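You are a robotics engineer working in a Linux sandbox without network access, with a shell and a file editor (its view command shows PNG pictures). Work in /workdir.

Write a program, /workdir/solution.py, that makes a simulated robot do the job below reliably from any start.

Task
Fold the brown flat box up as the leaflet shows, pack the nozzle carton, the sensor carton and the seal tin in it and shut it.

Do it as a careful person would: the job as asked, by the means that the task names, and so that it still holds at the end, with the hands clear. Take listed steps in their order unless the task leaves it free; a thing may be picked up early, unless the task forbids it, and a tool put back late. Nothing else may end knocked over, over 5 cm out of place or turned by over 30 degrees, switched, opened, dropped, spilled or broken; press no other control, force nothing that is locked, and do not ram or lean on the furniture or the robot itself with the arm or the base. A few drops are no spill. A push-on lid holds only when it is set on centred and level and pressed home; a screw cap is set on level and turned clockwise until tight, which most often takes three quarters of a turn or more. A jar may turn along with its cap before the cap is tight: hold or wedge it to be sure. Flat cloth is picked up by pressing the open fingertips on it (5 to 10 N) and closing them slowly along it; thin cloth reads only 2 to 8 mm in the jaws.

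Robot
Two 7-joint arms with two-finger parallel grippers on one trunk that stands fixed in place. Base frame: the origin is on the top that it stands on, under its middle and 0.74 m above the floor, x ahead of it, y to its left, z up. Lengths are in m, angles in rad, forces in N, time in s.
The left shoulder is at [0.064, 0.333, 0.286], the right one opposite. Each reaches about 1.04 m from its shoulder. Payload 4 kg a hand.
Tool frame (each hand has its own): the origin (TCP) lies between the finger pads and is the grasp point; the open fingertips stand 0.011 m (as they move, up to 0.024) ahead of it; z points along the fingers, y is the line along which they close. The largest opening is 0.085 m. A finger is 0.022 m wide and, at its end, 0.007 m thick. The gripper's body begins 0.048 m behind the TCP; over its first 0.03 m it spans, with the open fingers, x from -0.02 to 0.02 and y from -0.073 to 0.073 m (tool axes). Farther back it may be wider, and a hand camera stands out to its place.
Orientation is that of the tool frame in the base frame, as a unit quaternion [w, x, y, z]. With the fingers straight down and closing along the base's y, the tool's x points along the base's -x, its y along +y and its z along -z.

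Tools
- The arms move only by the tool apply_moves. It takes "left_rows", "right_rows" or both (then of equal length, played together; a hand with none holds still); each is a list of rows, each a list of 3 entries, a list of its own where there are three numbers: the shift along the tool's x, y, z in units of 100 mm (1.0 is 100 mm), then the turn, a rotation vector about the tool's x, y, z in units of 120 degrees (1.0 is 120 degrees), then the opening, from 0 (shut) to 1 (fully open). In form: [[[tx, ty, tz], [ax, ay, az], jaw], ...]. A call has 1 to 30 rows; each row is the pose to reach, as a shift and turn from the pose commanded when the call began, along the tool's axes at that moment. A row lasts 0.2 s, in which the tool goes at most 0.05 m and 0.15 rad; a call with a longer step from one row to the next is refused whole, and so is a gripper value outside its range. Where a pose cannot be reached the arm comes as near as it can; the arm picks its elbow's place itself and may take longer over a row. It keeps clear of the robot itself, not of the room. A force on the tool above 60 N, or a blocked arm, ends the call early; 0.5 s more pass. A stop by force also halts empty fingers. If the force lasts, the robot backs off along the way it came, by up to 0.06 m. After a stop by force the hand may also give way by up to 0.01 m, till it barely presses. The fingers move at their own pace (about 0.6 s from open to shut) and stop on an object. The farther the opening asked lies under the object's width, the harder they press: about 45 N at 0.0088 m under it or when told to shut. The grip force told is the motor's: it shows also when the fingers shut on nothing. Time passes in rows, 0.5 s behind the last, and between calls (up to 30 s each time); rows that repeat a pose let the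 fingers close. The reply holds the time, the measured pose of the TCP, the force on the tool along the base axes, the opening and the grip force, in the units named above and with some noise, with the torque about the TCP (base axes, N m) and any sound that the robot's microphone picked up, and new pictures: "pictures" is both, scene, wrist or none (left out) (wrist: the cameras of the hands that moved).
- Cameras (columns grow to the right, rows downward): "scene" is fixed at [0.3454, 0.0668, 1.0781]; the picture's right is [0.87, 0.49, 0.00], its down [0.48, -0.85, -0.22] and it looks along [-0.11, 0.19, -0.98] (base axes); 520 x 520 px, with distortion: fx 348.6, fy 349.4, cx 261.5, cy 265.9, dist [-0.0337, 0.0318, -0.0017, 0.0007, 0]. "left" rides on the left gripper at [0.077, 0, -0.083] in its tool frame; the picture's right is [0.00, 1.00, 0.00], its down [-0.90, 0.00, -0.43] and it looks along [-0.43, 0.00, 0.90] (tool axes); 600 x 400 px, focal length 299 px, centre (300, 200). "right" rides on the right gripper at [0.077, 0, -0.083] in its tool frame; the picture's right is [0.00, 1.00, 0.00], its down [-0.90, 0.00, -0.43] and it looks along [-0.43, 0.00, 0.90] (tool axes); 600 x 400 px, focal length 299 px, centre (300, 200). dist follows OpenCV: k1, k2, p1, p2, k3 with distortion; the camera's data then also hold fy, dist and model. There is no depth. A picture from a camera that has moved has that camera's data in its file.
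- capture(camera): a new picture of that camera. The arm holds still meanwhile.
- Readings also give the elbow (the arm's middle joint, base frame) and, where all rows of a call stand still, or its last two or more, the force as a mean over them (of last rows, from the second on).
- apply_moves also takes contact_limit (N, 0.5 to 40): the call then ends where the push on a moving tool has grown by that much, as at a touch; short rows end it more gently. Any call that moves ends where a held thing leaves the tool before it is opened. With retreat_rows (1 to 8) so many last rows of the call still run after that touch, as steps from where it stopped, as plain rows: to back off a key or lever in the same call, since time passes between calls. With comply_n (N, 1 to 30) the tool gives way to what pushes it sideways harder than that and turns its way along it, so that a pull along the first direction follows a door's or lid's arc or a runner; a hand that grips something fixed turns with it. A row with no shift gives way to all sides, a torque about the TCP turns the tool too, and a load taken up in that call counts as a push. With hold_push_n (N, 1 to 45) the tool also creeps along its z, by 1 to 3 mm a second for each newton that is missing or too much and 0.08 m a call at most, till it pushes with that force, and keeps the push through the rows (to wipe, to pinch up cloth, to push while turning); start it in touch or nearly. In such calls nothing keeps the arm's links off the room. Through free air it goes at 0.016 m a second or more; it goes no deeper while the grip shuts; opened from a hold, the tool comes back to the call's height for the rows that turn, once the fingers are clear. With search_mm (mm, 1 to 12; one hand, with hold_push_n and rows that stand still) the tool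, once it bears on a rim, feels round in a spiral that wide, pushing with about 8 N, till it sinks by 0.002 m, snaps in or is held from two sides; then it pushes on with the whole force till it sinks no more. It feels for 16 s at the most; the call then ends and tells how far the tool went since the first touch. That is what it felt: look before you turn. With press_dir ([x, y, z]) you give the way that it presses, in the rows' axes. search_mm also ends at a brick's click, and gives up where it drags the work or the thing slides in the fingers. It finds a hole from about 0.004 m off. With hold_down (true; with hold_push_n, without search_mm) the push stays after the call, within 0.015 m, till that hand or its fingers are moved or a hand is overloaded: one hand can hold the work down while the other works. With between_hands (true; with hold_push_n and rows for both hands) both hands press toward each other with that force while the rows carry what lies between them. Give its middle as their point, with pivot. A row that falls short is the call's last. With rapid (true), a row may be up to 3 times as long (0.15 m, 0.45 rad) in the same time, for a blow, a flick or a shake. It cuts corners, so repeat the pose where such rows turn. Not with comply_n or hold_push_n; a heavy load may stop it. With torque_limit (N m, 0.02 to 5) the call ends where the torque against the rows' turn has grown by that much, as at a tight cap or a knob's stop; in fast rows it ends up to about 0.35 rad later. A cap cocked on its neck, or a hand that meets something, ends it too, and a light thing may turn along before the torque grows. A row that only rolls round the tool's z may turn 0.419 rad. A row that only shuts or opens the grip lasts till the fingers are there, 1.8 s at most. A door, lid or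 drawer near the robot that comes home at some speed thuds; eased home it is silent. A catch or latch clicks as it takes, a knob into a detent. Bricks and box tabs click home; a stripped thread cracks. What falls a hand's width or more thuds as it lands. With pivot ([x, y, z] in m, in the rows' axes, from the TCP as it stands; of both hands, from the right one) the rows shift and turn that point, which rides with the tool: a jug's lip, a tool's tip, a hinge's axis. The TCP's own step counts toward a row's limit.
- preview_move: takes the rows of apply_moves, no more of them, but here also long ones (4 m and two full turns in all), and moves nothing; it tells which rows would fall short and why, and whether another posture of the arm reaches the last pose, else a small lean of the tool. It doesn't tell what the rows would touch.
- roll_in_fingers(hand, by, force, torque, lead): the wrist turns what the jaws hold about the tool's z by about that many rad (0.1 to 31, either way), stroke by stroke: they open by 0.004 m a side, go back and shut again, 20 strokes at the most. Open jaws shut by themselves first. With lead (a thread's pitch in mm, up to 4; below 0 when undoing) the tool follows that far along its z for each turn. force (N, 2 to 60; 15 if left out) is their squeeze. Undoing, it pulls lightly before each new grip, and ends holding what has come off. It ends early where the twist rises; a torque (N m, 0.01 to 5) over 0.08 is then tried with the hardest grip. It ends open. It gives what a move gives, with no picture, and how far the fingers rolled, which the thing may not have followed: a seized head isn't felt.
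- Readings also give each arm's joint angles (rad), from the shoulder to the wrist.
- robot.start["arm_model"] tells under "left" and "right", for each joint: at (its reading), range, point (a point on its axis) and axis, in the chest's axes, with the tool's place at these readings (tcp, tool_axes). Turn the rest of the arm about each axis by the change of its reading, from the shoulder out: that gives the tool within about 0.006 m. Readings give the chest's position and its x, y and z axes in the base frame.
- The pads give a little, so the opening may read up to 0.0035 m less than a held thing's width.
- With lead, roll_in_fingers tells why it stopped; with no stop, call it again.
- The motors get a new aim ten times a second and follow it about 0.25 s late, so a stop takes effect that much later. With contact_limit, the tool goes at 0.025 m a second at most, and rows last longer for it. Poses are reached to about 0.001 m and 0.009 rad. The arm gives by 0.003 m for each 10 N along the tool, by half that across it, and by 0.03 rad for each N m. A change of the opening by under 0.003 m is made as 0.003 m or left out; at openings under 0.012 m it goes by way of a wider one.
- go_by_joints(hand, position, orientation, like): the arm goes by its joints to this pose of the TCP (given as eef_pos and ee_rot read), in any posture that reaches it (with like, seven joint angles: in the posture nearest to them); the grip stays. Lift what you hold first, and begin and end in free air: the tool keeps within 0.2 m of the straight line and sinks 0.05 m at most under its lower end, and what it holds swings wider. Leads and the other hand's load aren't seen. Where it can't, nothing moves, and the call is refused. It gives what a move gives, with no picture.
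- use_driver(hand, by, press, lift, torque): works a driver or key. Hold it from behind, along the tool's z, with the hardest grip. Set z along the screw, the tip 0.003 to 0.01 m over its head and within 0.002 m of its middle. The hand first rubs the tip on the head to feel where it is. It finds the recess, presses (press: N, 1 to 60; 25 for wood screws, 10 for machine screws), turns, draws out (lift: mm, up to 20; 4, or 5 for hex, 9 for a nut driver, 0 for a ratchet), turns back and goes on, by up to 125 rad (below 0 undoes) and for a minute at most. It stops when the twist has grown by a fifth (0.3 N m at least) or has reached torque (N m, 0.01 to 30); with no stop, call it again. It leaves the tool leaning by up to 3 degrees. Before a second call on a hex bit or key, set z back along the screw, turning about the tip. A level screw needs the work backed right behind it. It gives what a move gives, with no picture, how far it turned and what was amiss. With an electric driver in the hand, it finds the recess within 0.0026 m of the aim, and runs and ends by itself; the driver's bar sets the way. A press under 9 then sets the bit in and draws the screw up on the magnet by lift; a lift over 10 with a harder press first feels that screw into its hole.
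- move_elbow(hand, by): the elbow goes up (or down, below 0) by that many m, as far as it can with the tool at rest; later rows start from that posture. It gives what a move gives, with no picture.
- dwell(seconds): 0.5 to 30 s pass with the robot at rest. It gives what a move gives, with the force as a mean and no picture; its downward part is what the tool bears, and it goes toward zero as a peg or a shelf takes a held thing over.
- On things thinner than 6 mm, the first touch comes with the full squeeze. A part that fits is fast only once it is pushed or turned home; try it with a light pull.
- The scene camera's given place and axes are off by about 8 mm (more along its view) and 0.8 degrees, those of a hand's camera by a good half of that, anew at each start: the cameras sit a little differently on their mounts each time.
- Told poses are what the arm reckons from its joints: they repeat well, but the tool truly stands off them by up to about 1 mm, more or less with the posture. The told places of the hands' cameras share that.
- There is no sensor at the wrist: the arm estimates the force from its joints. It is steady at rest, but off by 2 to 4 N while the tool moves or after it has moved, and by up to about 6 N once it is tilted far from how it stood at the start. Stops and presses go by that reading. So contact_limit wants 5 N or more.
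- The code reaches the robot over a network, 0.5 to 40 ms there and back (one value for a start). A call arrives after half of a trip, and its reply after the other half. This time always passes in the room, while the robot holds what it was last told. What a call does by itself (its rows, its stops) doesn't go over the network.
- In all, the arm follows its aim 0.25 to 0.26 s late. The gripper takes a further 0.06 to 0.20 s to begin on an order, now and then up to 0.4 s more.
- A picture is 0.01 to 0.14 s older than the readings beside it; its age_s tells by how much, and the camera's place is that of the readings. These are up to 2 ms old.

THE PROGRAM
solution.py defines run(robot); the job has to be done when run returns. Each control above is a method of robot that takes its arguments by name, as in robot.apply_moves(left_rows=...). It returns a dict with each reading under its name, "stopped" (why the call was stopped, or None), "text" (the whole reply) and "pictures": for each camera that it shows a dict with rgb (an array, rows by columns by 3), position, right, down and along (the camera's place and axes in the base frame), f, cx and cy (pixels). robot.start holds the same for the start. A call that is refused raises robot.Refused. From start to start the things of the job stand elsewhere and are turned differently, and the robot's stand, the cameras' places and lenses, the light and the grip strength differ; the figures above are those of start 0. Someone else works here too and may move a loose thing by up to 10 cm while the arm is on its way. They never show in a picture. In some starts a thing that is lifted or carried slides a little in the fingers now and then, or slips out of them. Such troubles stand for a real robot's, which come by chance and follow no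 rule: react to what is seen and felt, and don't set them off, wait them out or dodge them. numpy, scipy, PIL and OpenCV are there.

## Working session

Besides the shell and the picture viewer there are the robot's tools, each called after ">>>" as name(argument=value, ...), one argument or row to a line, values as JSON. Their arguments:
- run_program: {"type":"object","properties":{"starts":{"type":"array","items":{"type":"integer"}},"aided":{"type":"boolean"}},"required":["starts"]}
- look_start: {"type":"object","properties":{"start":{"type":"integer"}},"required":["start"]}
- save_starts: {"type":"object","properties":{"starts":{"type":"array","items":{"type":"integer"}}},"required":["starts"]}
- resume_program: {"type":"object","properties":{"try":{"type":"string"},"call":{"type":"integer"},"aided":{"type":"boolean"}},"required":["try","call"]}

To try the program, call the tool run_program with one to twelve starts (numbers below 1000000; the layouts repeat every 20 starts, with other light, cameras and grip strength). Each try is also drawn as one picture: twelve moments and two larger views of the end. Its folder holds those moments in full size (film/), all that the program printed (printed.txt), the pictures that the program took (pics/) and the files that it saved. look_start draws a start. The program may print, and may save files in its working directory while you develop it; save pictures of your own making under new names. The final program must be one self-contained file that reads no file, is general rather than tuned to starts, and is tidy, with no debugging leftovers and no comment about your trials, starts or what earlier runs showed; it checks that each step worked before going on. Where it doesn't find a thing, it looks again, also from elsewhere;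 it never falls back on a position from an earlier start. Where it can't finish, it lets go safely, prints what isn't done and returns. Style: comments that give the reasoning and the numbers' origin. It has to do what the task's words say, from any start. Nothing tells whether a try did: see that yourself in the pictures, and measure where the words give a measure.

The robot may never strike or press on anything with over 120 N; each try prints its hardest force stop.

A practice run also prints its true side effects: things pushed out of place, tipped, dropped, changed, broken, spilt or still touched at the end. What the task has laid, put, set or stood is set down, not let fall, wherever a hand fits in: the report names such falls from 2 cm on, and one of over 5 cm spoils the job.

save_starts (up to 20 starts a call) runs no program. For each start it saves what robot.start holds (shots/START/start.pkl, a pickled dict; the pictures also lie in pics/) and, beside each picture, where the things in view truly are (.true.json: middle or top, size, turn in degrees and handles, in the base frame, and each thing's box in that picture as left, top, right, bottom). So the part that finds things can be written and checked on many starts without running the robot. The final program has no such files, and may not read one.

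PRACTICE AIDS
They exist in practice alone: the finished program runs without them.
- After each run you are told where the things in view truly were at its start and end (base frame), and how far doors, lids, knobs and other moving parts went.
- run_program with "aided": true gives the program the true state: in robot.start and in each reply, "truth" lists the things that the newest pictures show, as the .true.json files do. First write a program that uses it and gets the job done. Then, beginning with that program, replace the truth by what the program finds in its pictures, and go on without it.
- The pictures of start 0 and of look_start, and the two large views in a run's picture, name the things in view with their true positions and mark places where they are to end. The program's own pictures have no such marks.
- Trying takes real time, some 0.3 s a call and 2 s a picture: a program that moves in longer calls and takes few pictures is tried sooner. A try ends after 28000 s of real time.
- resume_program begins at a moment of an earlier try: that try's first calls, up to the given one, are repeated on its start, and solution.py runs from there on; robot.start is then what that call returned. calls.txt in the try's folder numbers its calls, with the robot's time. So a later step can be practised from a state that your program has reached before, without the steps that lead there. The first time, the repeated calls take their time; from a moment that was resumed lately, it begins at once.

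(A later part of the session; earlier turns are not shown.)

```bash
cd /workdir && wc -l src/*.py dev/*.py && cat mk.sh && cat src/a_geometry.py
```

```text
   420 src/a_geometry.py
   295 src/b_sight.py
   663 src/c_plan.py
   482 src/d_job.py
   150 dev/aided.py
   153 dev/base.py
    37 dev/kin0.py
     5 dev/layouts.py
     4 dev/lib.py
    36 dev/lidlib.py
    14 dev/maps.py
    34 dev/mock.py
     1 dev/opt.py
    27 dev/ortho.py
    24 dev/resume.py
    15 dev/setup.py
     9 dev/sheet.py
    11 dev/shotsheet.py
     5 dev/sub.py
    33 dev/survey1.py
    15 dev/t1.py
    21 dev/t10.py
    10 dev/t11.py
     7 dev/t12.py
     8 dev/t13.py
     8 dev/t14.py
     3 dev/t15.py
    11 dev/t16.py
    19 dev/t17.py
    35 dev/t18.py
    22 dev/t19.py
    19 dev/t2.py
    41 dev/t20.py
    26 dev/t21.py
    11 dev/t22.py
     7 dev/t23.py
    18 dev/t3.py
    20 dev/t4.py
    51 dev/t5.py
    34 dev/t6.py
    34 dev/t7.py
    23 dev/t8.py
    12 dev/t9.py
    17 dev/titems.py
    56 dev/tplan.py
    20 dev/tr.py
    20 dev/tsurvey.py
  2986 total
#!/bin/sh
cd /workdir && cat src/a_geometry.py src/b_sight.py src/c_plan.py src/d_job.py dev/aided.py "$@" > solution.py
import re
from collections import Counter, namedtuple
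from functools import lru_cache
from itertools import combinations, product

import cv2
import numpy as np
from scipy.optimize import least_squares, minimize
from scipy.sparse import coo_matrix
from scipy.sparse.csgraph import dijkstra
from scipy.spatial import cKDTree
from scipy.spatial.transform import Rotation

rad = np.radians
X, Y, Z = np.eye(3)


class Snag(Exception):
    """A step did not go as planned; the hands back off and it is tried again."""


class OutOfReach(Snag):
    """An arm fell short of a pose."""


class GiveUp(Exception):
    """The job cannot be finished."""


def unit(v):
    v = np.asarray(v, float)
    return v / np.maximum(np.linalg.norm(v, axis=-1, keepdims=True), 1e-12)


def rot(vector):
    return cv2.Rodrigues(np.asarray(vector, float))[0]


def rot_vector(R):
    return Rotation.from_matrix(R).as_rotvec()


def wrap(angle):
    return (angle + np.pi) % (2 * np.pi) - np.pi


def heading(angle):
    return np.array([np.cos(angle), np.sin(angle), 0.0])


def placed(place, points):
    """Points given in the frame of a thing that lies at place = (x, y, yaw)."""
    return np.asarray(points) @ rot(Z * place[2]).T + [place[0], place[1], 0]


def unplaced(place, points):
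    return (np.asarray(points) - [place[0], place[1], 0]) @ rot(Z * place[2])


def downward(camera_side, lean_x=0.0, lean_y=0.0):
    """Fingers down, the tool's x along camera_side, the wrist leant toward its x and y (degrees)."""
    x = unit(camera_side)
    return np.column_stack([x, np.cross(-Z, x), -Z]) @ rot(-Y * rad(lean_x)) @ rot(X * rad(lean_y))


# ---------------------------------------------------------------------------------------------
# The blank. Its frame has the origin under the middle of the base, +y toward the lid. The
# outline and the creases are measured from straight-down pictures of the flat blank.
# ---------------------------------------------------------------------------------------------

CARD = 0.003  # thickness; the creases turn about its middle
Panel = namedtuple("Panel", "parent crease outward outline")


def _panels():
    def mirrored(half):
        return half + [(-x, y) for x, y in half[::-1]]

    def panel(parent, crease, outward, outline, side=1):
        flip = np.array([side, 1, 1])
        points = np.array([(x, y, 0) for x, y in outline[::side]]) / 1000 * flip + Z * CARD / 2
        return Panel(parent, np.array([*crease, 0]) / 1000 * flip + Z * CARD / 2, outward * flip, points)

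    # In mm, each outline counter-clockwise.
    panels = {
        "base": panel(None, (0, 0), Y, mirrored([(86.5, -81.5), (86.5, 81.5)])),
        "front": panel("base", (0, -81.5), -Y, mirrored([(87.7, -130.7), (87.7, -81.5)])),
        "top": panel("front", (0, -130.7), -Y, mirrored([(84, -137.3), (84, -130.7)])),
        "inner": panel("top", (0, -137.3), -Y, mirrored(
            [(30.5, -184.4), (31, -187.6), (63.5, -187.6), (64, -184.4), (80.6, -184.4), (83.6, -137.3)])),
        "back": panel("base", (0, 81.5), Y, mirrored([(86.5, 81.5), (86.5, 130.7)])),
        "lid": panel("back", (0, 130.7), Y, mirrored([(83, 130.7), (83, 283.7)])),
        "flap": panel("lid", (0, 283.7), Y, mirrored([(77.5, 283.7), (66, 325.6)])),
    }
    for side, tag in ((1, "+"), (-1, "-")):
        panels["side" + tag] = panel(
            "base", (86.5, 0), X, [(86.5, -78), (135.7, -78), (135.7, 78), (86.5, 78)], side)
        panels["front ear" + tag] = panel(
            "side" + tag, (112, -78), -Y, [(89.5, -138.3), (123.5, -138.3), (134, -118), (134, -78), (89.5, -78)], side)
        panels["back ear" + tag] = panel(
            "side" + tag, (112, 78), Y, [(89.5, 78), (134, 78), (134, 115.3), (123.8, 135.3), (89.5, 135.3)], side)
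        panels["wing" + tag] = panel(
            "lid", (82, 207), X,
            [(82, 137), (95.3, 141.6), (111, 158.6), (123.3, 183.3), (123.3, 262.7), (82, 277.6)], side)
    return panels


PANELS = _panels()
SIGN = {"+": 1, "-": -1}


def panel_frames(angles):
    """For each panel the turn and shift that take it from the flat blank to the given folds (degrees)."""
    frames = {}
    for name, panel in PANELS.items():
        if panel.parent is None:
            frames[name] = np.eye(3), np.zeros(3)
            continue
        R, t = frames[panel.parent]
        fold = rot(np.cross(panel.outward, Z) * rad(angles.get(name, 0)))
        frames[name] = R @ fold, R @ (panel.crease - fold @ panel.crease) + t
    return frames


def along_outline(outline, spacing):
    """Evenly spread points on a closed outline, and the direction of the outline at each."""
    points, directions = [], []
    for a, b in zip(outline, np.roll(outline, -1, axis=0)):
        count = max(1, round(np.linalg.norm(b - a) / spacing))
        points += [a + (b - a) * (i + 0.5) / count for i in range(count)]
        directions += [unit(b - a)] * count
    return np.array(points), np.array(directions)


RIMS = {name: np.vstack([along_outline(panel.outline, 0.012)[0], panel.outline]) for name, panel in PANELS.items()}


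def card_points(angles, without=()):
    """Points on the rims of all panels, in the box's frame."""
    return np.vstack([RIMS[name] @ R.T + t for name, (R, t) in panel_frames(angles).items() if name not in without])


def raised(points):
    return points[points[:, 2] > 0.008]


ITEM_HEIGHT = 0.02
ITEMS = {"nozzle carton": (0.075, 0.044), "sensor carton": (0.085, 0.034), "seal tin": (0.051, 0.051)}


# ---------------------------------------------------------------------------------------------
# The robot
# ---------------------------------------------------------------------------------------------

HANDS = ("left", "right")
OTHER = {"left": "right", "right": "left"}
SHOULDER = {"left": np.array([0.06, 0.33, 0.286]), "right": np.array([0.06, -0.33, 0.286])}
WRIST = 0.3095  # from the arm model: the wrist's axes cross this far behind the TCP
OPEN = 0.085
PAD = 0.011  # half a finger's width
FINGER = 0.007  # its thickness at the end
HIGH = 0.32  # TCP height for travel: the fingertips pass over the leaflet's top (0.265)
SETTLING = 5  # s; a bent crease takes its set with a time constant of about 3 s
REST, INSIST = 0, -1  # given as a way's step: the hand waits there; or first makes up for the arm's give


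def tip(gap):
    """How far the fingertips stand ahead of the TCP: they swing on 57 mm links, from 0.011 to 0.024."""
    sine = gap / 2 / 0.05715 - 0.1028
    return 0.024 + 0.05715 * (np.sqrt(1 - sine ** 2) - 0.9947)


@lru_cache(None)
def tool_balls(gap):
    """The hand, its camera and the arm up to the wrist as balls (x, y, z, radius) in the tool frame."""
    half, end = gap / 2, tip(gap)
    balls = [(0, 0, -0.075, 0.040), (0, 0, -0.115, 0.043), (0.077, 0, -0.088, 0.031), (0.05, 0, -0.118, 0.028)]
    balls += [(0, 0, -back, 0.049) for back in (0.165, 0.215, 0.265, WRIST)]
    for s in (-1, 1):
        balls += [(0, s * (half + 0.002), end - 0.010, 0.011), (0, s * (half + 0.005), end - 0.030, 0.013),
                  (0, s * (half + 0.014), end - 0.053, 0.018), (0, s * (0.043 + 0.12 * gap), -0.062, 0.022),
                  (0.058, s * 0.02, -0.155, 0.033)]
    return np.array(balls)


def hand_balls(p, R, gap):
    balls = tool_balls(gap)
    return np.column_stack([p + balls[:, :3] @ R.T, balls[:, 3]])


def high_elbow(hand, wrist):
    """Where the elbow is when it is right up. The arm's links are 0.421 and 0.314 long."""
    way, span = unit(wrist - SHOULDER[hand]), np.linalg.norm(wrist - SHOULDER[hand])
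    along = (0.421 ** 2 - 0.314 ** 2 + span ** 2) / (2 * span)
    return SHOULDER[hand] + along * way + np.sqrt(max(0.421 ** 2 - along ** 2, 0)) * unit(Z - way * way[2])


def arm_balls(hand, p, R, gap, elbow=None):
    """The whole arm as balls in the base frame."""
    wrist = p - WRIST * R[:, 2]
    elbow = high_elbow(hand, wrist) if elbow is None else elbow
    links = np.vstack([np.linspace(wrist, elbow, 6)[1:], np.linspace(elbow, SHOULDER[hand], 7)[1:]])
    return np.vstack([hand_balls(p, R, gap), np.column_stack([links, np.full(11, 0.05)])])


def ball_gap(a, b):
    return (np.linalg.norm(a[:, None, :3] - b[:, :3], axis=-1) - a[:, 3:] - b[:, 3]).min()


def to_polar(hand, p, R):
    """A pose as the arm sees it: bearing and reach of the wrist, height, lean, and roll from the bearing."""
    wrist = p - WRIST * R[:, 2] - SHOULDER[hand]
    outer = np.sign(SHOULDER[hand][1]) * 0.9  # the way behind the shoulder leads round its outer side
    bearing = outer + wrap(np.arctan2(wrist[1], wrist[0]) - outer)
    local = rot(-Z * bearing) @ R
    lean = unit(np.cross(-Z, local[:, 2])) * np.arccos(np.clip(-local[2, 2], -1, 1))
    x = rot(-lean) @ local[:, 0]
    return np.array([bearing, np.hypot(wrist[0], wrist[1]), p[2], lean[0], lean[1], np.arctan2(x[1], x[0])])


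def from_polar(hand, polar):
    bearing, reach, height, lean_x, lean_y, roll = polar
    R = rot(Z * bearing) @ rot([lean_x, lean_y, 0]) @ downward(heading(roll))
    p = SHOULDER[hand] + reach * heading(bearing) + WRIST * R[:, 2]
    return np.array([p[0], p[1], height]), R


class Arms:
    """Moves the hands through poses in the base frame, keeping track of what each was last told."""
    ROWS = 30  # the most that a call takes

    def __init__(self, robot, room):
        self.robot, self.room = robot, room
        self.reading = robot.start
        self.p, self.R, self.gap = {}, {}, {}
        self.clicks = 0
        for hand in HANDS:
            self.p[hand], self.R[hand] = self.measured(hand)
            self.gap[hand] = min(OPEN, self.opening(hand))

    def measured(self, hand):
        w, x, y, z = self.reading[hand + "_ee_rot"]
        return np.array(self.reading[hand + "_eef_pos"], float), Rotation.from_quat([x, y, z, w]).as_matrix()

    def force(self, hand):
        return np.array(self.reading[hand + "_contact_force"], float)

    def opening(self, hand):
        return self.reading[hand + "_finger_gap"]

    def give(self, hand):
        """The arm yields to a load by about 1 mm for 2 N, which tells the load better than the force reading."""
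        return self.measured(hand)[0] - self.p[hand]

    def balls(self, hand):
        return arm_balls(hand, self.p[hand], self.R[hand], self.gap[hand], self.reading[hand + "_elbow"])

    def rows(self, hand, poses):
        p0, R0 = self.p[hand], self.R[hand]
        return [[(R0.T @ (p - p0) / 0.1).tolist(), (rot_vector(R0.T @ R) / rad(120)).tolist(), float(gap / OPEN)]
                for p, R, gap in poses]

    def play(self, hand, poses, carrying=False, **options):
        """Goes through (p, R, gap) poses, one a row. Returns False if a contact limit ended the move."""
        other = OTHER[hand]
        while poses:
            batch, poses = poses[:self.ROWS], poses[self.ROWS:]
            try:
                self.reading = self.robot.apply_moves(**{hand + "_rows": self.rows(hand, batch)}, **options)
            except self.robot.Refused as refusal:
                raise Snag(f"a move was refused: {refusal}") from None
            self.p[hand], self.R[hand], self.gap[hand] = batch[-1]
            text, stopped = self.reading["text"], self.reading["stopped"]
            self.clicks += " ".join(re.findall(r"heard: (.*)", text)).count("click")
            if not stopped and "out of reach" not in text:
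                continue
            row = re.search(r"row (\d+)", stopped or text)
            done = min(int(row.group(1)), len(batch)) if row else len(batch)
            self.p[hand], self.R[hand], self.gap[hand] = *self.measured(hand), batch[done - 1][2]
            if not stopped:
                raise OutOfReach(f"the {hand} hand did not reach its pose")
            # A stop leaves both hands where they are, and so also ends the other's push.
            pushing = self.p[other], self.R[other]
            self.p[other], self.R[other] = self.measured(other)
            if "left the tool" in stopped and not carrying:
                # Card that was only pressed on counts as held; leaving it is meant.
                if np.linalg.norm(pushing[0] - self.p[other]) > 0.003:
                    self.go(other, *pushing, step=0.005)
                rest = batch[done - 1:] + poses
                poses = self.line(hand, *rest[0], step=0.02) + rest[1:]
            elif "contact_limit" in options and "passed its limit" not in stopped and "left the tool" not in stopped:
                return False
            else:
                raise Snag(stopped.split(";")[0])
        return True

    def line(self, hand, p, R=None, gap=None, step=0.04, start=None):
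        """Poses on a straight line, within the 0.05 m and 0.15 rad that a row may go."""
        p0, R0, gap0 = start or (self.p[hand], self.R[hand], self.gap[hand])
        turn = rot_vector(R0.T @ (R0 if R is None else R))
        count = max(1, int(np.ceil(max(np.linalg.norm(p - p0) / step, np.linalg.norm(turn) / min(0.13, 5 * step)))))
        return [(p0 + (p - p0) * f, R0 @ rot(turn * f), gap0 if gap is None else gap)
                for f in np.arange(1, count + 1) / count]

    def go(self, hand, p, R=None, gap=None, step=0.04, **options):
        return self.play(hand, self.line(hand, np.asarray(p, float), R, gap, step), **options)

    def follow(self, hand, ways, R, **options):
        """Goes through (point, gap, step a row) ways with the tool's orientation fixed."""
        poses = []
        for p, gap, step in ways:
            if step > 0:
                poses += self.line(hand, p, R, gap, step, poses[-1] if poses else None)
                continue
            if not self.play(hand, poses, **options):
                return False
            poses = []
            if step == INSIST:
                self.insist(hand)
            self.reading = self.robot.dwell(seconds=SETTLING)
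        return self.play(hand, poses, **options)

    def insist(self, hand):
        """Pushes on till the hand truly is where it was sent."""
        aim = self.p[hand]
        for _ in range(3):
            short = aim - self.measured(hand)[0]
            if np.linalg.norm(short) < 0.002 or np.linalg.norm(self.force(hand)) > 35:
                break
            self.go(hand, self.p[hand] + short, step=0.003)

    def grip(self, hand, gap):
        self.play(hand, [(self.p[hand], self.R[hand], gap)])

    def rise(self, hand, height=HIGH, **options):
        x, y, z = self.p[hand]
        if z < height - 0.002:
            self.follow(hand, [(np.array([x, y, min(height, z + 0.03)]), None, 0.015),
                               (np.array([x, y, height]), None, 0.045)], None, **options)

    def route(self, hand, start, end, gap):
        """The least room on the best way from one pose to another, and its rows.

        It leads round the arm's own base, never rolling the camera past the shoulder, where the last
        joint ends. The robot does not keep its hands off each other or off the room, so bearing,
        reach and the hand's own turn are each timed early, evenly or late, whichever passes best."""
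        a, b = to_polar(hand, *start), to_polar(hand, *end)
        other = self.balls(OTHER[hand])

        def poses(timing, count):
            f = np.arange(count + 1)[:, None] / count
            shares = np.hstack([f, np.minimum(2 * f, 1), np.maximum(2 * f - 1, 0)])
            polar = a + (b - a) * shares[:, [timing[0] % 3, timing[1], 0, *[timing[2]] * 3]]
            if timing[0] == 3:  # the wrist takes the chord, as far as the shoulder lets it
                x, y, _ = ((1 - f) * a[1] * heading(a[0]) + f * b[1] * heading(b[0])).T
                polar[:, 0], polar[:, 1] = np.arctan2(y, x), np.maximum(np.hypot(x, y), min(a[1], b[1], 0.26))
            return [from_polar(hand, row) for row in polar]

        best = -1, None, None
        chords = [(3, 0, turn) for turn in range(3)] if abs(a[0] - b[0]) < 2.8 else []
        for timing in chords + list(product(range(3), repeat=3)):
            path = poses(timing, 16)
            balls = np.vstack([arm_balls(hand, *pose, gap) for pose in path[1:-1]])
            near = np.vstack([hand_balls(*pose, gap) for pose in path[1:-1]])
            room = min(ball_gap(balls, other) - 0.01, (self.room.hand_distance(near[:, :3]) - near[:, 3]).min())
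            if room > best[0] + 0.002:
                best = room, timing, path
            if room > 0.025:
                break
        room, timing, path = best
        longest = max(max(np.linalg.norm(p1 - p0) / 0.045, np.linalg.norm(rot_vector(R0.T @ R1)) / 0.135)
                      for (p0, R0), (p1, R1) in zip(path, path[1:]))
        return room, [(*pose, gap) for pose in poses(timing, max(1, int(np.ceil(longest * 16))))[1:]]

    def swing(self, hand, p, R, gap=None):
        self.rise(hand)
        self.travel(hand, self.route(hand, (self.p[hand], self.R[hand]), (p, R), self.gap[hand] if gap is None else gap)[1])

    def travel(self, hand, poses, **options):
        """The arm answers a roll of the hand by swinging its elbow out of line, so that is raised again on the way."""
        while poses:
            rolls = np.array([to_polar(hand, p, R)[5] for p, R, _ in poses]) - to_polar(hand, self.p[hand], self.R[hand])[5]
            count = max(1, np.sum(np.maximum.accumulate(np.abs(rolls)) < 0.8))
            self.play(hand, poses[:count], **options)
            poses = poses[count:]
            self.raise_elbow(hand)
        # Rows are steps from the pose last commanded, so a stop can leave an offset; in free air it shows.
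        p, R = self.measured(hand)
        if np.linalg.norm(p - self.p[hand]) > 0.002 or np.linalg.norm(rot_vector(R.T @ self.R[hand])) > 0.015:
            self.p[hand], self.R[hand] = p, R

    def raise_elbow(self, hand):
        astray = high_elbow(hand, self.p[hand] - WRIST * self.R[hand][:, 2]) - self.reading[hand + "_elbow"]
        if np.linalg.norm(astray) > 0.04:
            try:
                self.reading = self.robot.move_elbow(hand=hand, by=float(astray[2] + 0.02))
            except self.robot.Refused as refusal:
                print(f"The {hand} elbow stays where it is: {refusal}")

    def make_way(self, hand, points):
        """Takes this hand up and out to its own side, the farther, the nearer the other comes with these points."""
        side = np.sign(SHOULDER[hand][1])
        bearing = np.interp((side * np.asarray(points)[..., 1]).max(), [-0.2, 0.05, 0.25], rad([-25, 10, 55]))
        now = to_polar(hand, self.p[hand], self.R[hand])
        self.rise(hand)
        if side * now[0] < bearing - 0.05:
            self.swing(hand, *from_polar(hand, [side * bearing, 0.31, HIGH, 0, 0, np.clip(now[5], -2.2, 2.2)]))

    def elbow_up(self, hand):
        """Takes the plain posture, with the whole arm in one upright plane."""
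        polar = to_polar(hand, self.p[hand], self.R[hand])
        side = np.sign(SHOULDER[hand][1])
        x, y, z, w = Rotation.from_matrix(self.R[hand]).as_quat()
        like = [-side * polar[0], 0.1, 0, 1.7, 0, 1.3, -side * polar[5]]
        try:
            self.reading = self.robot.go_by_joints(hand=hand, position=self.p[hand].tolist(),
                                                   orientation=[float(v) for v in (w, x, y, z)],
                                                   like=[float(v) for v in like])
        except self.robot.Refused as refusal:
            print(f"The {hand} arm keeps its posture: {refusal}")
```

```bash
cd /workdir && cat src/b_sight.py
```

```text
# ---------------------------------------------------------------------------------------------
# Sight. Each camera has its own colour cast, so colours are told against the bench's blue, by
# two ratios that shade leaves alone: "warm" is log(red / blue), "green" is green against both.
# Against the bench, card is 0.94 warm, anything white or grey about 0.5, the tin 0.55 green.
# ---------------------------------------------------------------------------------------------

def sample(image, uv):
    image = image.astype(np.uint8) if image.dtype == bool else image
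    flat = np.asarray(uv, np.float32).reshape(-1, 2)
    padded = np.resize(flat, (-(-len(flat) // 1000), 1000, 2))  # remap takes fewer than 32767 rows
    return cv2.remap(image, padded, None, cv2.INTER_LINEAR, borderMode=cv2.BORDER_REPLICATE).ravel()[:len(flat)].reshape(uv.shape[:-1])


class Camera:
    def __init__(self):
        self.mount = np.zeros(6)  # its turn and shift from the told place, in its own axes
        self.blue = np.zeros(2)  # the bench's warm and green


def ring(x, y, z, radius):
    return np.array([x, y, z]) + radius * np.array([heading(a) for a in rad(range(0, 360, 15))])


ROBOT_PARTS = [np.vstack([ring(0.06, y, 0, 0.05), ring(0.06, y, 0.2, 0.056), ring(0.06, y, 0.33, 0.07)]) for y in (0.33, -0.33)]
ROBOT_PARTS += [np.vstack([ring(0, 0, 0, 0.05), ring(0.02, 0, 0.085, 0.04), ring(-0.06, 0, 0.06, 0.03)]),
                np.vstack([ring(0.02, 0, 0.08, 0.022), ring(-0.06, 0, 0.38, 0.022)])]


BALL = unit([corner for corner in product((-1, 0, 1), repeat=3) if any(corner)]) * 1.1
LEAFLET = np.array([[depth, across, z] for depth, z in ((0, 0), (0.193, 0), (0.138, 0.265)) for across in (-0.215, 0.215)])


class View:
    """A picture of a hand's camera, taken with the fingers open."""

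    def __init__(self, picture, camera):
        self.camera = camera
        self.axes = np.column_stack([picture[name] for name in ("right", "down", "along")])
        self.position = np.array(picture["position"])
        self.focal, self.centre = picture["f"], np.array([picture["cx"], picture["cy"]])
        red, green, blue = cv2.split(np.log(cv2.GaussianBlur(picture["rgb"].astype(np.float32), (0, 0), 0.7) + 4))
        self.ratios, self.light = (red - blue, green - (red + blue) / 2), (red + green + blue) / 3
        self.clear = np.zeros(self.light.shape, np.uint8)
        self.clear[3:245, 3:-3] = self.clear[245:385, 200:400] = 1  # the fingers fill the lower corners
        for part in ROBOT_PARTS:
            self.fill(self.clear, part, 0)

    @property
    def eye(self):
        return self.position + self.axes @ self.camera.mount[3:]

    def project(self, points):
        local = (points - self.eye) @ (self.axes @ rot(self.camera.mount[:3]))
        return self.centre + self.focal * local[..., :2] / np.maximum(local[..., 2:], 0.01)

    def on_level(self, uv, height):
        ray = self.axes @ rot(self.camera.mount[:3]) @ [*(uv - self.centre) / self.focal, 1]
        return self.eye + ray * (height - self.eye[2]) / min(ray[2], -0.01)

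    def fill(self, image, points, value):
        """Paints the convex body with these corners."""
        cv2.fillConvexPoly(image, cv2.convexHull(np.round(self.project(points) * 8).astype(np.int32)), value, shift=3)

    def hide(self, balls):
        for *middle, radius in balls[(balls[:, :3] - self.eye) @ self.axes[:, 2] > balls[:, 3] + 0.01]:
            self.fill(self.clear, middle + radius * BALL, 0)

    def shows(self, uv):
        return sample(self.clear, uv) > 0

    @property
    def warm(self):
        return self.ratios[0] - np.float32(self.camera.blue[0])

    @property
    def green(self):
        return self.ratios[1] - np.float32(self.camera.blue[1])

    @property
    def bench(self):
        return (np.abs(self.warm) < 0.16) & (np.abs(self.green) < 0.1)

    @property
    def card(self):
        return (np.abs(self.warm - 0.92) < 0.22) & (np.abs(self.green - 0.04) < 0.06)


def grid(x_range, y_range, spacing, height=0.0):
    x, y = np.meshgrid(np.arange(*x_range, spacing), np.arange(*y_range, spacing), indexing="ij")
    return np.dstack([x, y, np.full_like(x, height)])


def learn_blue(camera, views):
    """Round the robot's foot the bench is the bluest thing of any size."""
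    points = grid((0, 0.2), (-0.4, 0.4), 0.005).reshape(-1, 3)
    pixels = [(view, view.project(points)) for view in views]
    ratios = np.hstack([[sample(image, uv[view.shows(uv)]) for image in view.ratios] for view, uv in pixels if view.shows(uv).any()])
    camera.blue = np.median(ratios[:, np.abs(ratios[0] - np.percentile(ratios[0], 10)) < 0.15], axis=1)


class BenchPlan:
    """What any of the views shows at each spot of the bench's level. What stands up hides some, but adds no blue."""
    SPACING = 0.004

    def __init__(self, views):
        self.points = grid((-0.5, 0.7), (-0.95, 0.95), self.SPACING)
        self.blue, self.card, self.seen = np.zeros((3, *self.points.shape[:2]), bool)
        for view in views:
            uv = view.project(self.points)
            shown = view.shows(uv)
            self.blue |= shown & (sample(view.bench, uv) > 0)
            self.card |= shown & (sample(view.card, uv) > 0)
            self.seen |= shown
        solid = cv2.morphologyEx(self.blue.astype(np.uint8), cv2.MORPH_OPEN, np.ones((4, 4), np.uint8))
        xs = self.points[solid.sum(axis=1) * self.SPACING > 0.3, 0, 0]
        ys = self.points[0, solid.sum(axis=0) * self.SPACING > 0.15, 1]
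        if len(xs) < 50 or len(ys) < 50:
            raise Snag("the bench is not in view")
        # From beyond the bench's edge its blue side, 0.03 deep, shows too.
        eye = max((view.eye for view in views), key=lambda e: e[0])
        self.edges = xs[0], xs[-1] - max(eye[0] - xs[-1], 0) * 0.03 / eye[2], ys[0], ys[-1]
        x, y = self.points[..., 0], self.points[..., 1]
        self.inside = (x > xs[0]) & (x < xs[-1]) & (y > ys[0]) & (y < ys[-1])

    def cells(self, points):
        return ((points - self.points[0, 0]) / self.SPACING)[..., 1::-1]

    def match(self, field, points, weights, yaws):
        """The place at which the field, summed over these weighted points, is greatest, and that sum."""
        coarse = cv2.blur(field.astype(np.float32), (3, 3))[::3, ::3]
        half = int(np.linalg.norm(points, axis=1).max() / self.SPACING / 3) + 1
        best = -np.inf, None
        for yaw in yaws:
            kernel = np.zeros((2 * half + 1,) * 2, np.float32)
            np.add.at(kernel, tuple(np.round(placed((0, 0, yaw), points)[:, :2].T / self.SPACING / 3).astype(int) + half), weights)
            score = cv2.filter2D(coarse, -1, kernel, borderType=cv2.BORDER_CONSTANT)
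            if score.max() > best[0]:
                i, j = np.unravel_index(score.argmax(), score.shape)
                best = score.max(), np.array([*self.points[3 * i, 3 * j, :2], yaw])
        fine = cv2.GaussianBlur(field.astype(np.float32), (0, 0), 1.0)
        steps = np.vstack([np.zeros(3), np.diag([0.008, 0.008, 0.04])])
        fit = minimize(lambda place: -sample(fine, self.cells(placed(place, points))) @ weights, best[1],
                       method="Nelder-Mead", options={"initial_simplex": best[1] + steps, "xatol": 0.0003})
        return fit.x, -fit.fun

    def blank(self):
        points = grid((-0.15, 0.15), (-0.204, 0.34), 0.005).reshape(-1, 3)
        on_card = within_blank(points)
        field = self.inside * ((self.card & ~self.blue) * 1.0 - self.blue)
        place, score = self.match(field, points, np.where(on_card, 1, -1) / len(points), rad(np.arange(0, 360, 4)))
        if score < 0.5:
            raise Snag("the flat box is not in view")
        return place

    def leaflet(self, box):
        """Its front edge lies on the bench, with bare bench or the blank before it, and the bench never shows behind."""
        points = grid((-0.04, 0.1), (-0.25, 0.25), 0.004).reshape(-1, 3) + [0.002, 0.002, 0]
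        covered = (points[:, 0] > 0) & (np.abs(points[:, 1]) < 0.21)
        free = self.blue | within_blank(unplaced(box, self.points))
        field = self.inside * self.seen * np.where(free, -1.0, 1.0)
        weights = np.where(covered, 0.5 / covered.sum(), -0.5 / (~covered).sum())
        weights[covered & (points[:, 0] > 0.03)] *= 0.5
        yaws = rad(np.add.outer([0, 180], np.arange(-36, 37, 4)).ravel())
        place, score = self.match(field, points, weights, yaws)
        return place if score > 0.4 else (2, 0, 0)


def within_blank(points):
    mask = np.zeros((600, 600), np.uint8)  # in mm
    for panel in PANELS.values():
        cv2.fillPoly(mask, [np.round(panel.outline[:, :2] * 1000 + 250).astype(np.int32)], 1)
    return sample(mask, np.clip(points[..., :2] * 1000 + 250, 0, 599)) > 0


EDGES = {name: along_outline(panel.outline, 0.005) for name, panel in PANELS.items()}


def faces(frames, place, name):
    """The outlines of a panel's two faces, in the base frame."""
    R, t = frames[name]
    return [placed(place, (PANELS[name].outline + Z * side * CARD / 2) @ R.T + t) for side in (1, -1)]


def drawn(view, place, frames):
    """The picture's mask of the card."""
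    mask = np.zeros(view.light.shape, np.uint8)
    for name in PANELS:
        view.fill(mask, np.vstack(faces(frames, place, name)), 1)
    return mask


def silhouette(view, place, angles, reach, names=PANELS):
    """Pairs points of the card's outline (box frame) with where card truly meets bench, within reach pixels."""
    frames = panel_frames(angles)
    parts = [(EDGES[name][0] @ R.T + t, EDGES[name][1] @ R.T, np.tile(R[:, 2], (len(EDGES[name][0]), 1)))
             for name, (R, t) in frames.items() if name in names]
    points, along, normal = (np.vstack(part) for part in zip(*parts))

    def shift(way):
        return view.project(placed(place, points + 0.001 * way)) - uv

    uv = view.project(placed(place, points))
    out = unit(shift(along))[:, ::-1] * [1, -1]
    out *= np.sign((out * shift(np.cross(along, normal))).sum(axis=1, keepdims=True))
    points = points + normal * CARD / 2 * np.sign((out * shift(normal)).sum(axis=1, keepdims=True))
    uv = view.project(placed(place, points))
    mask = drawn(view, place, frames)
    outer = view.shows(uv) & (sample(mask, uv[:, None] + out[:, None] * np.array([[2], [5]])).sum(axis=1) == 0)
    points, uv, out = points[outer], uv[outer], out[outer]
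    if not len(points):
        return points, uv, out
    offsets = np.arange(-reach - 2, reach + 2.1, 0.5)
    warm = sample(view.warm, uv[:, None] + out[:, None] * offsets[:, None]) - 0.47
    crossing = (warm[:, 4:-5] > 0) & (warm[:, 5:-4] <= 0) & (warm[:, :-9] > 0.2) & (warm[:, 9:] < -0.27)
    first = np.where(crossing, np.abs(offsets[4:-5]), 99).argmin(axis=1) + 4
    found = crossing.any(axis=1)
    before, after = (warm[np.flatnonzero(found), first[found] + i] for i in (0, 1))
    offset = offsets[first[found]] + 0.5 * before / (before - after)
    return points[found], uv[found] + out[found] * offset[:, None], out[found]


def fit_place(views, place, angles, cameras=(), reaches=(10, 5, 3), names=PANELS):
    """Refines the box's place, and the mounts of these cameras with it. Returns it, with the count of good points."""
    def misses(values):
        for i, camera in enumerate(cameras):
            camera.mount = values[3 + 6 * i:9 + 6 * i]
        gaps = [((view.project(placed(values[:3], points)) - uv) * out).sum(axis=1) for view, (points, uv, out) in zip(views, pairs)]
        # A mount is off by about 0.008 rad and 0.004 m; the place keeps to the guess where nothing shows.
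        return np.concatenate(gaps + [values[3:] / np.tile([0.016] * 3 + [0.008] * 3, len(cameras)), (values[:3] - place) * 5])

    values = np.concatenate([place] + [camera.mount for camera in cameras])
    for reach in reaches:
        pairs = [silhouette(view, values[:3], angles, reach, names) for view in views]
        values = least_squares(misses, values, loss="cauchy", f_scale=reach / 5, x_scale=0.01, diff_step=None).x
    return values[:3], int((np.abs(misses(values)) < 1).sum())


def item_corners(name, spacing=None):
    length, width = ITEMS[name]
    outline = np.array([[1, 1, 0], [-1, 1, 0], [-1, -1, 0], [1, -1, 0]]) * [length, width, 0] / 2
    if name == "seal tin":
        outline = ring(0, 0, 0, width / 2)
    elif spacing:
        outline = along_outline(outline, spacing)[0]
    return np.vstack([outline, outline + Z * ITEM_HEIGHT])


def item_colours(view):
    """Where each item's own colour shows, and where anything but bench or card does."""
    warm, green, bench = view.warm, view.green, view.bench
    weight = cv2.blur(bench.astype(np.float32), (81, 81))
    bright = (weight > 0.05) & (view.light - cv2.blur(view.light * bench, (81, 81)) / np.maximum(weight, 0.05) > 0.22)
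    # Glare can wash the nozzle carton's deep blue out; it is then far brighter than the bench.
    own = {"seal tin": green > 0.25, "sensor carton": (green < -0.1) & (warm > 0.5),
           "nozzle carton": (np.abs(green) < 0.2) & ((warm < -0.22) | (bright & (warm < 0.3)))}
    print_ = cv2.morphologyEx(own["sensor carton"].astype(np.uint8), cv2.MORPH_CLOSE, np.ones((7, 7), np.uint8)) > 0
    return own, print_ | (~view.card & (~bench | bright))


def sightings(view, name, room, near=None):
    """The places at which this view may show the item, each with a score up to 1 for how well its outline fits."""
    own, foreign = item_colours(view)
    others = np.any([own[other] for other in ITEMS if other not in (name, "nozzle carton")], axis=0)
    field = np.where(foreign & ~others, 1, -1).astype(np.float32) * view.clear
    seeds = cv2.morphologyEx(own[name] * view.clear, cv2.MORPH_CLOSE, np.ones((5, 5), np.uint8))
    _, _, stats, middles = cv2.connectedComponentsWithStats(cv2.morphologyEx(seeds, cv2.MORPH_OPEN, np.ones((3, 3), np.uint8)))
    found = []
    for area, middle in zip(stats[1:, 4], middles[1:]):
        seed = view.on_level(middle, ITEM_HEIGHT / 2)
        if not 1e-4 < area * (np.linalg.norm(seed - view.eye) / view.focal) ** 2 < 8e-3 or room.on_bench(seed) < 0:
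            continue
        if near is not None and np.hypot(*(seed - near)[:2]) > 0.15:
            continue
        patch = grid((-0.09, 0.0905), (-0.09, 0.0905), 0.001) + seed
        image = sample(field, view.project(patch))
        slant = (seed - view.eye) / (seed - view.eye)[2]
        best = -1, None
        for yaw in rad(range(0, 1 if name == "seal tin" else 180, 3)):
            corners = placed((0, 0, yaw), item_corners(name))
            corners = corners - slant * (corners[:, 2:] - ITEM_HEIGHT / 2)
            body = np.zeros((121, 121), np.uint8)
            cv2.fillConvexPoly(body, cv2.convexHull(np.round(corners[:, 1::-1] * 8000 + 480).astype(np.int32)), 1, shift=3)
            rim = cv2.dilate(body, np.ones((11, 11), np.uint8)) - body
            score = cv2.matchTemplate(image, (0.6 * body / body.sum() - 0.4 * rim / rim.sum()).astype(np.float32), cv2.TM_CCORR)
            if score.max() > best[0]:
                i, j = np.unravel_index(score.argmax(), score.shape)
                best = float(score.max()), np.array([*patch[i + 60, j + 60, :2], yaw])
        top = view.project(placed(best[1], grid((-0.025, 0.025), (-0.016, 0.016), 0.002, ITEM_HEIGHT)))
        white = (np.abs(sample(view.warm, top) - 0.5) < 0.15).mean()
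        labelled = white > 0.15 and np.ptp(np.percentile(sample(view.light, top), [5, 90])) > 0.15
        if sample(others, top).mean() < 0.05 and (labelled or name != "nozzle carton"):
            found.append(best)
    return found
```

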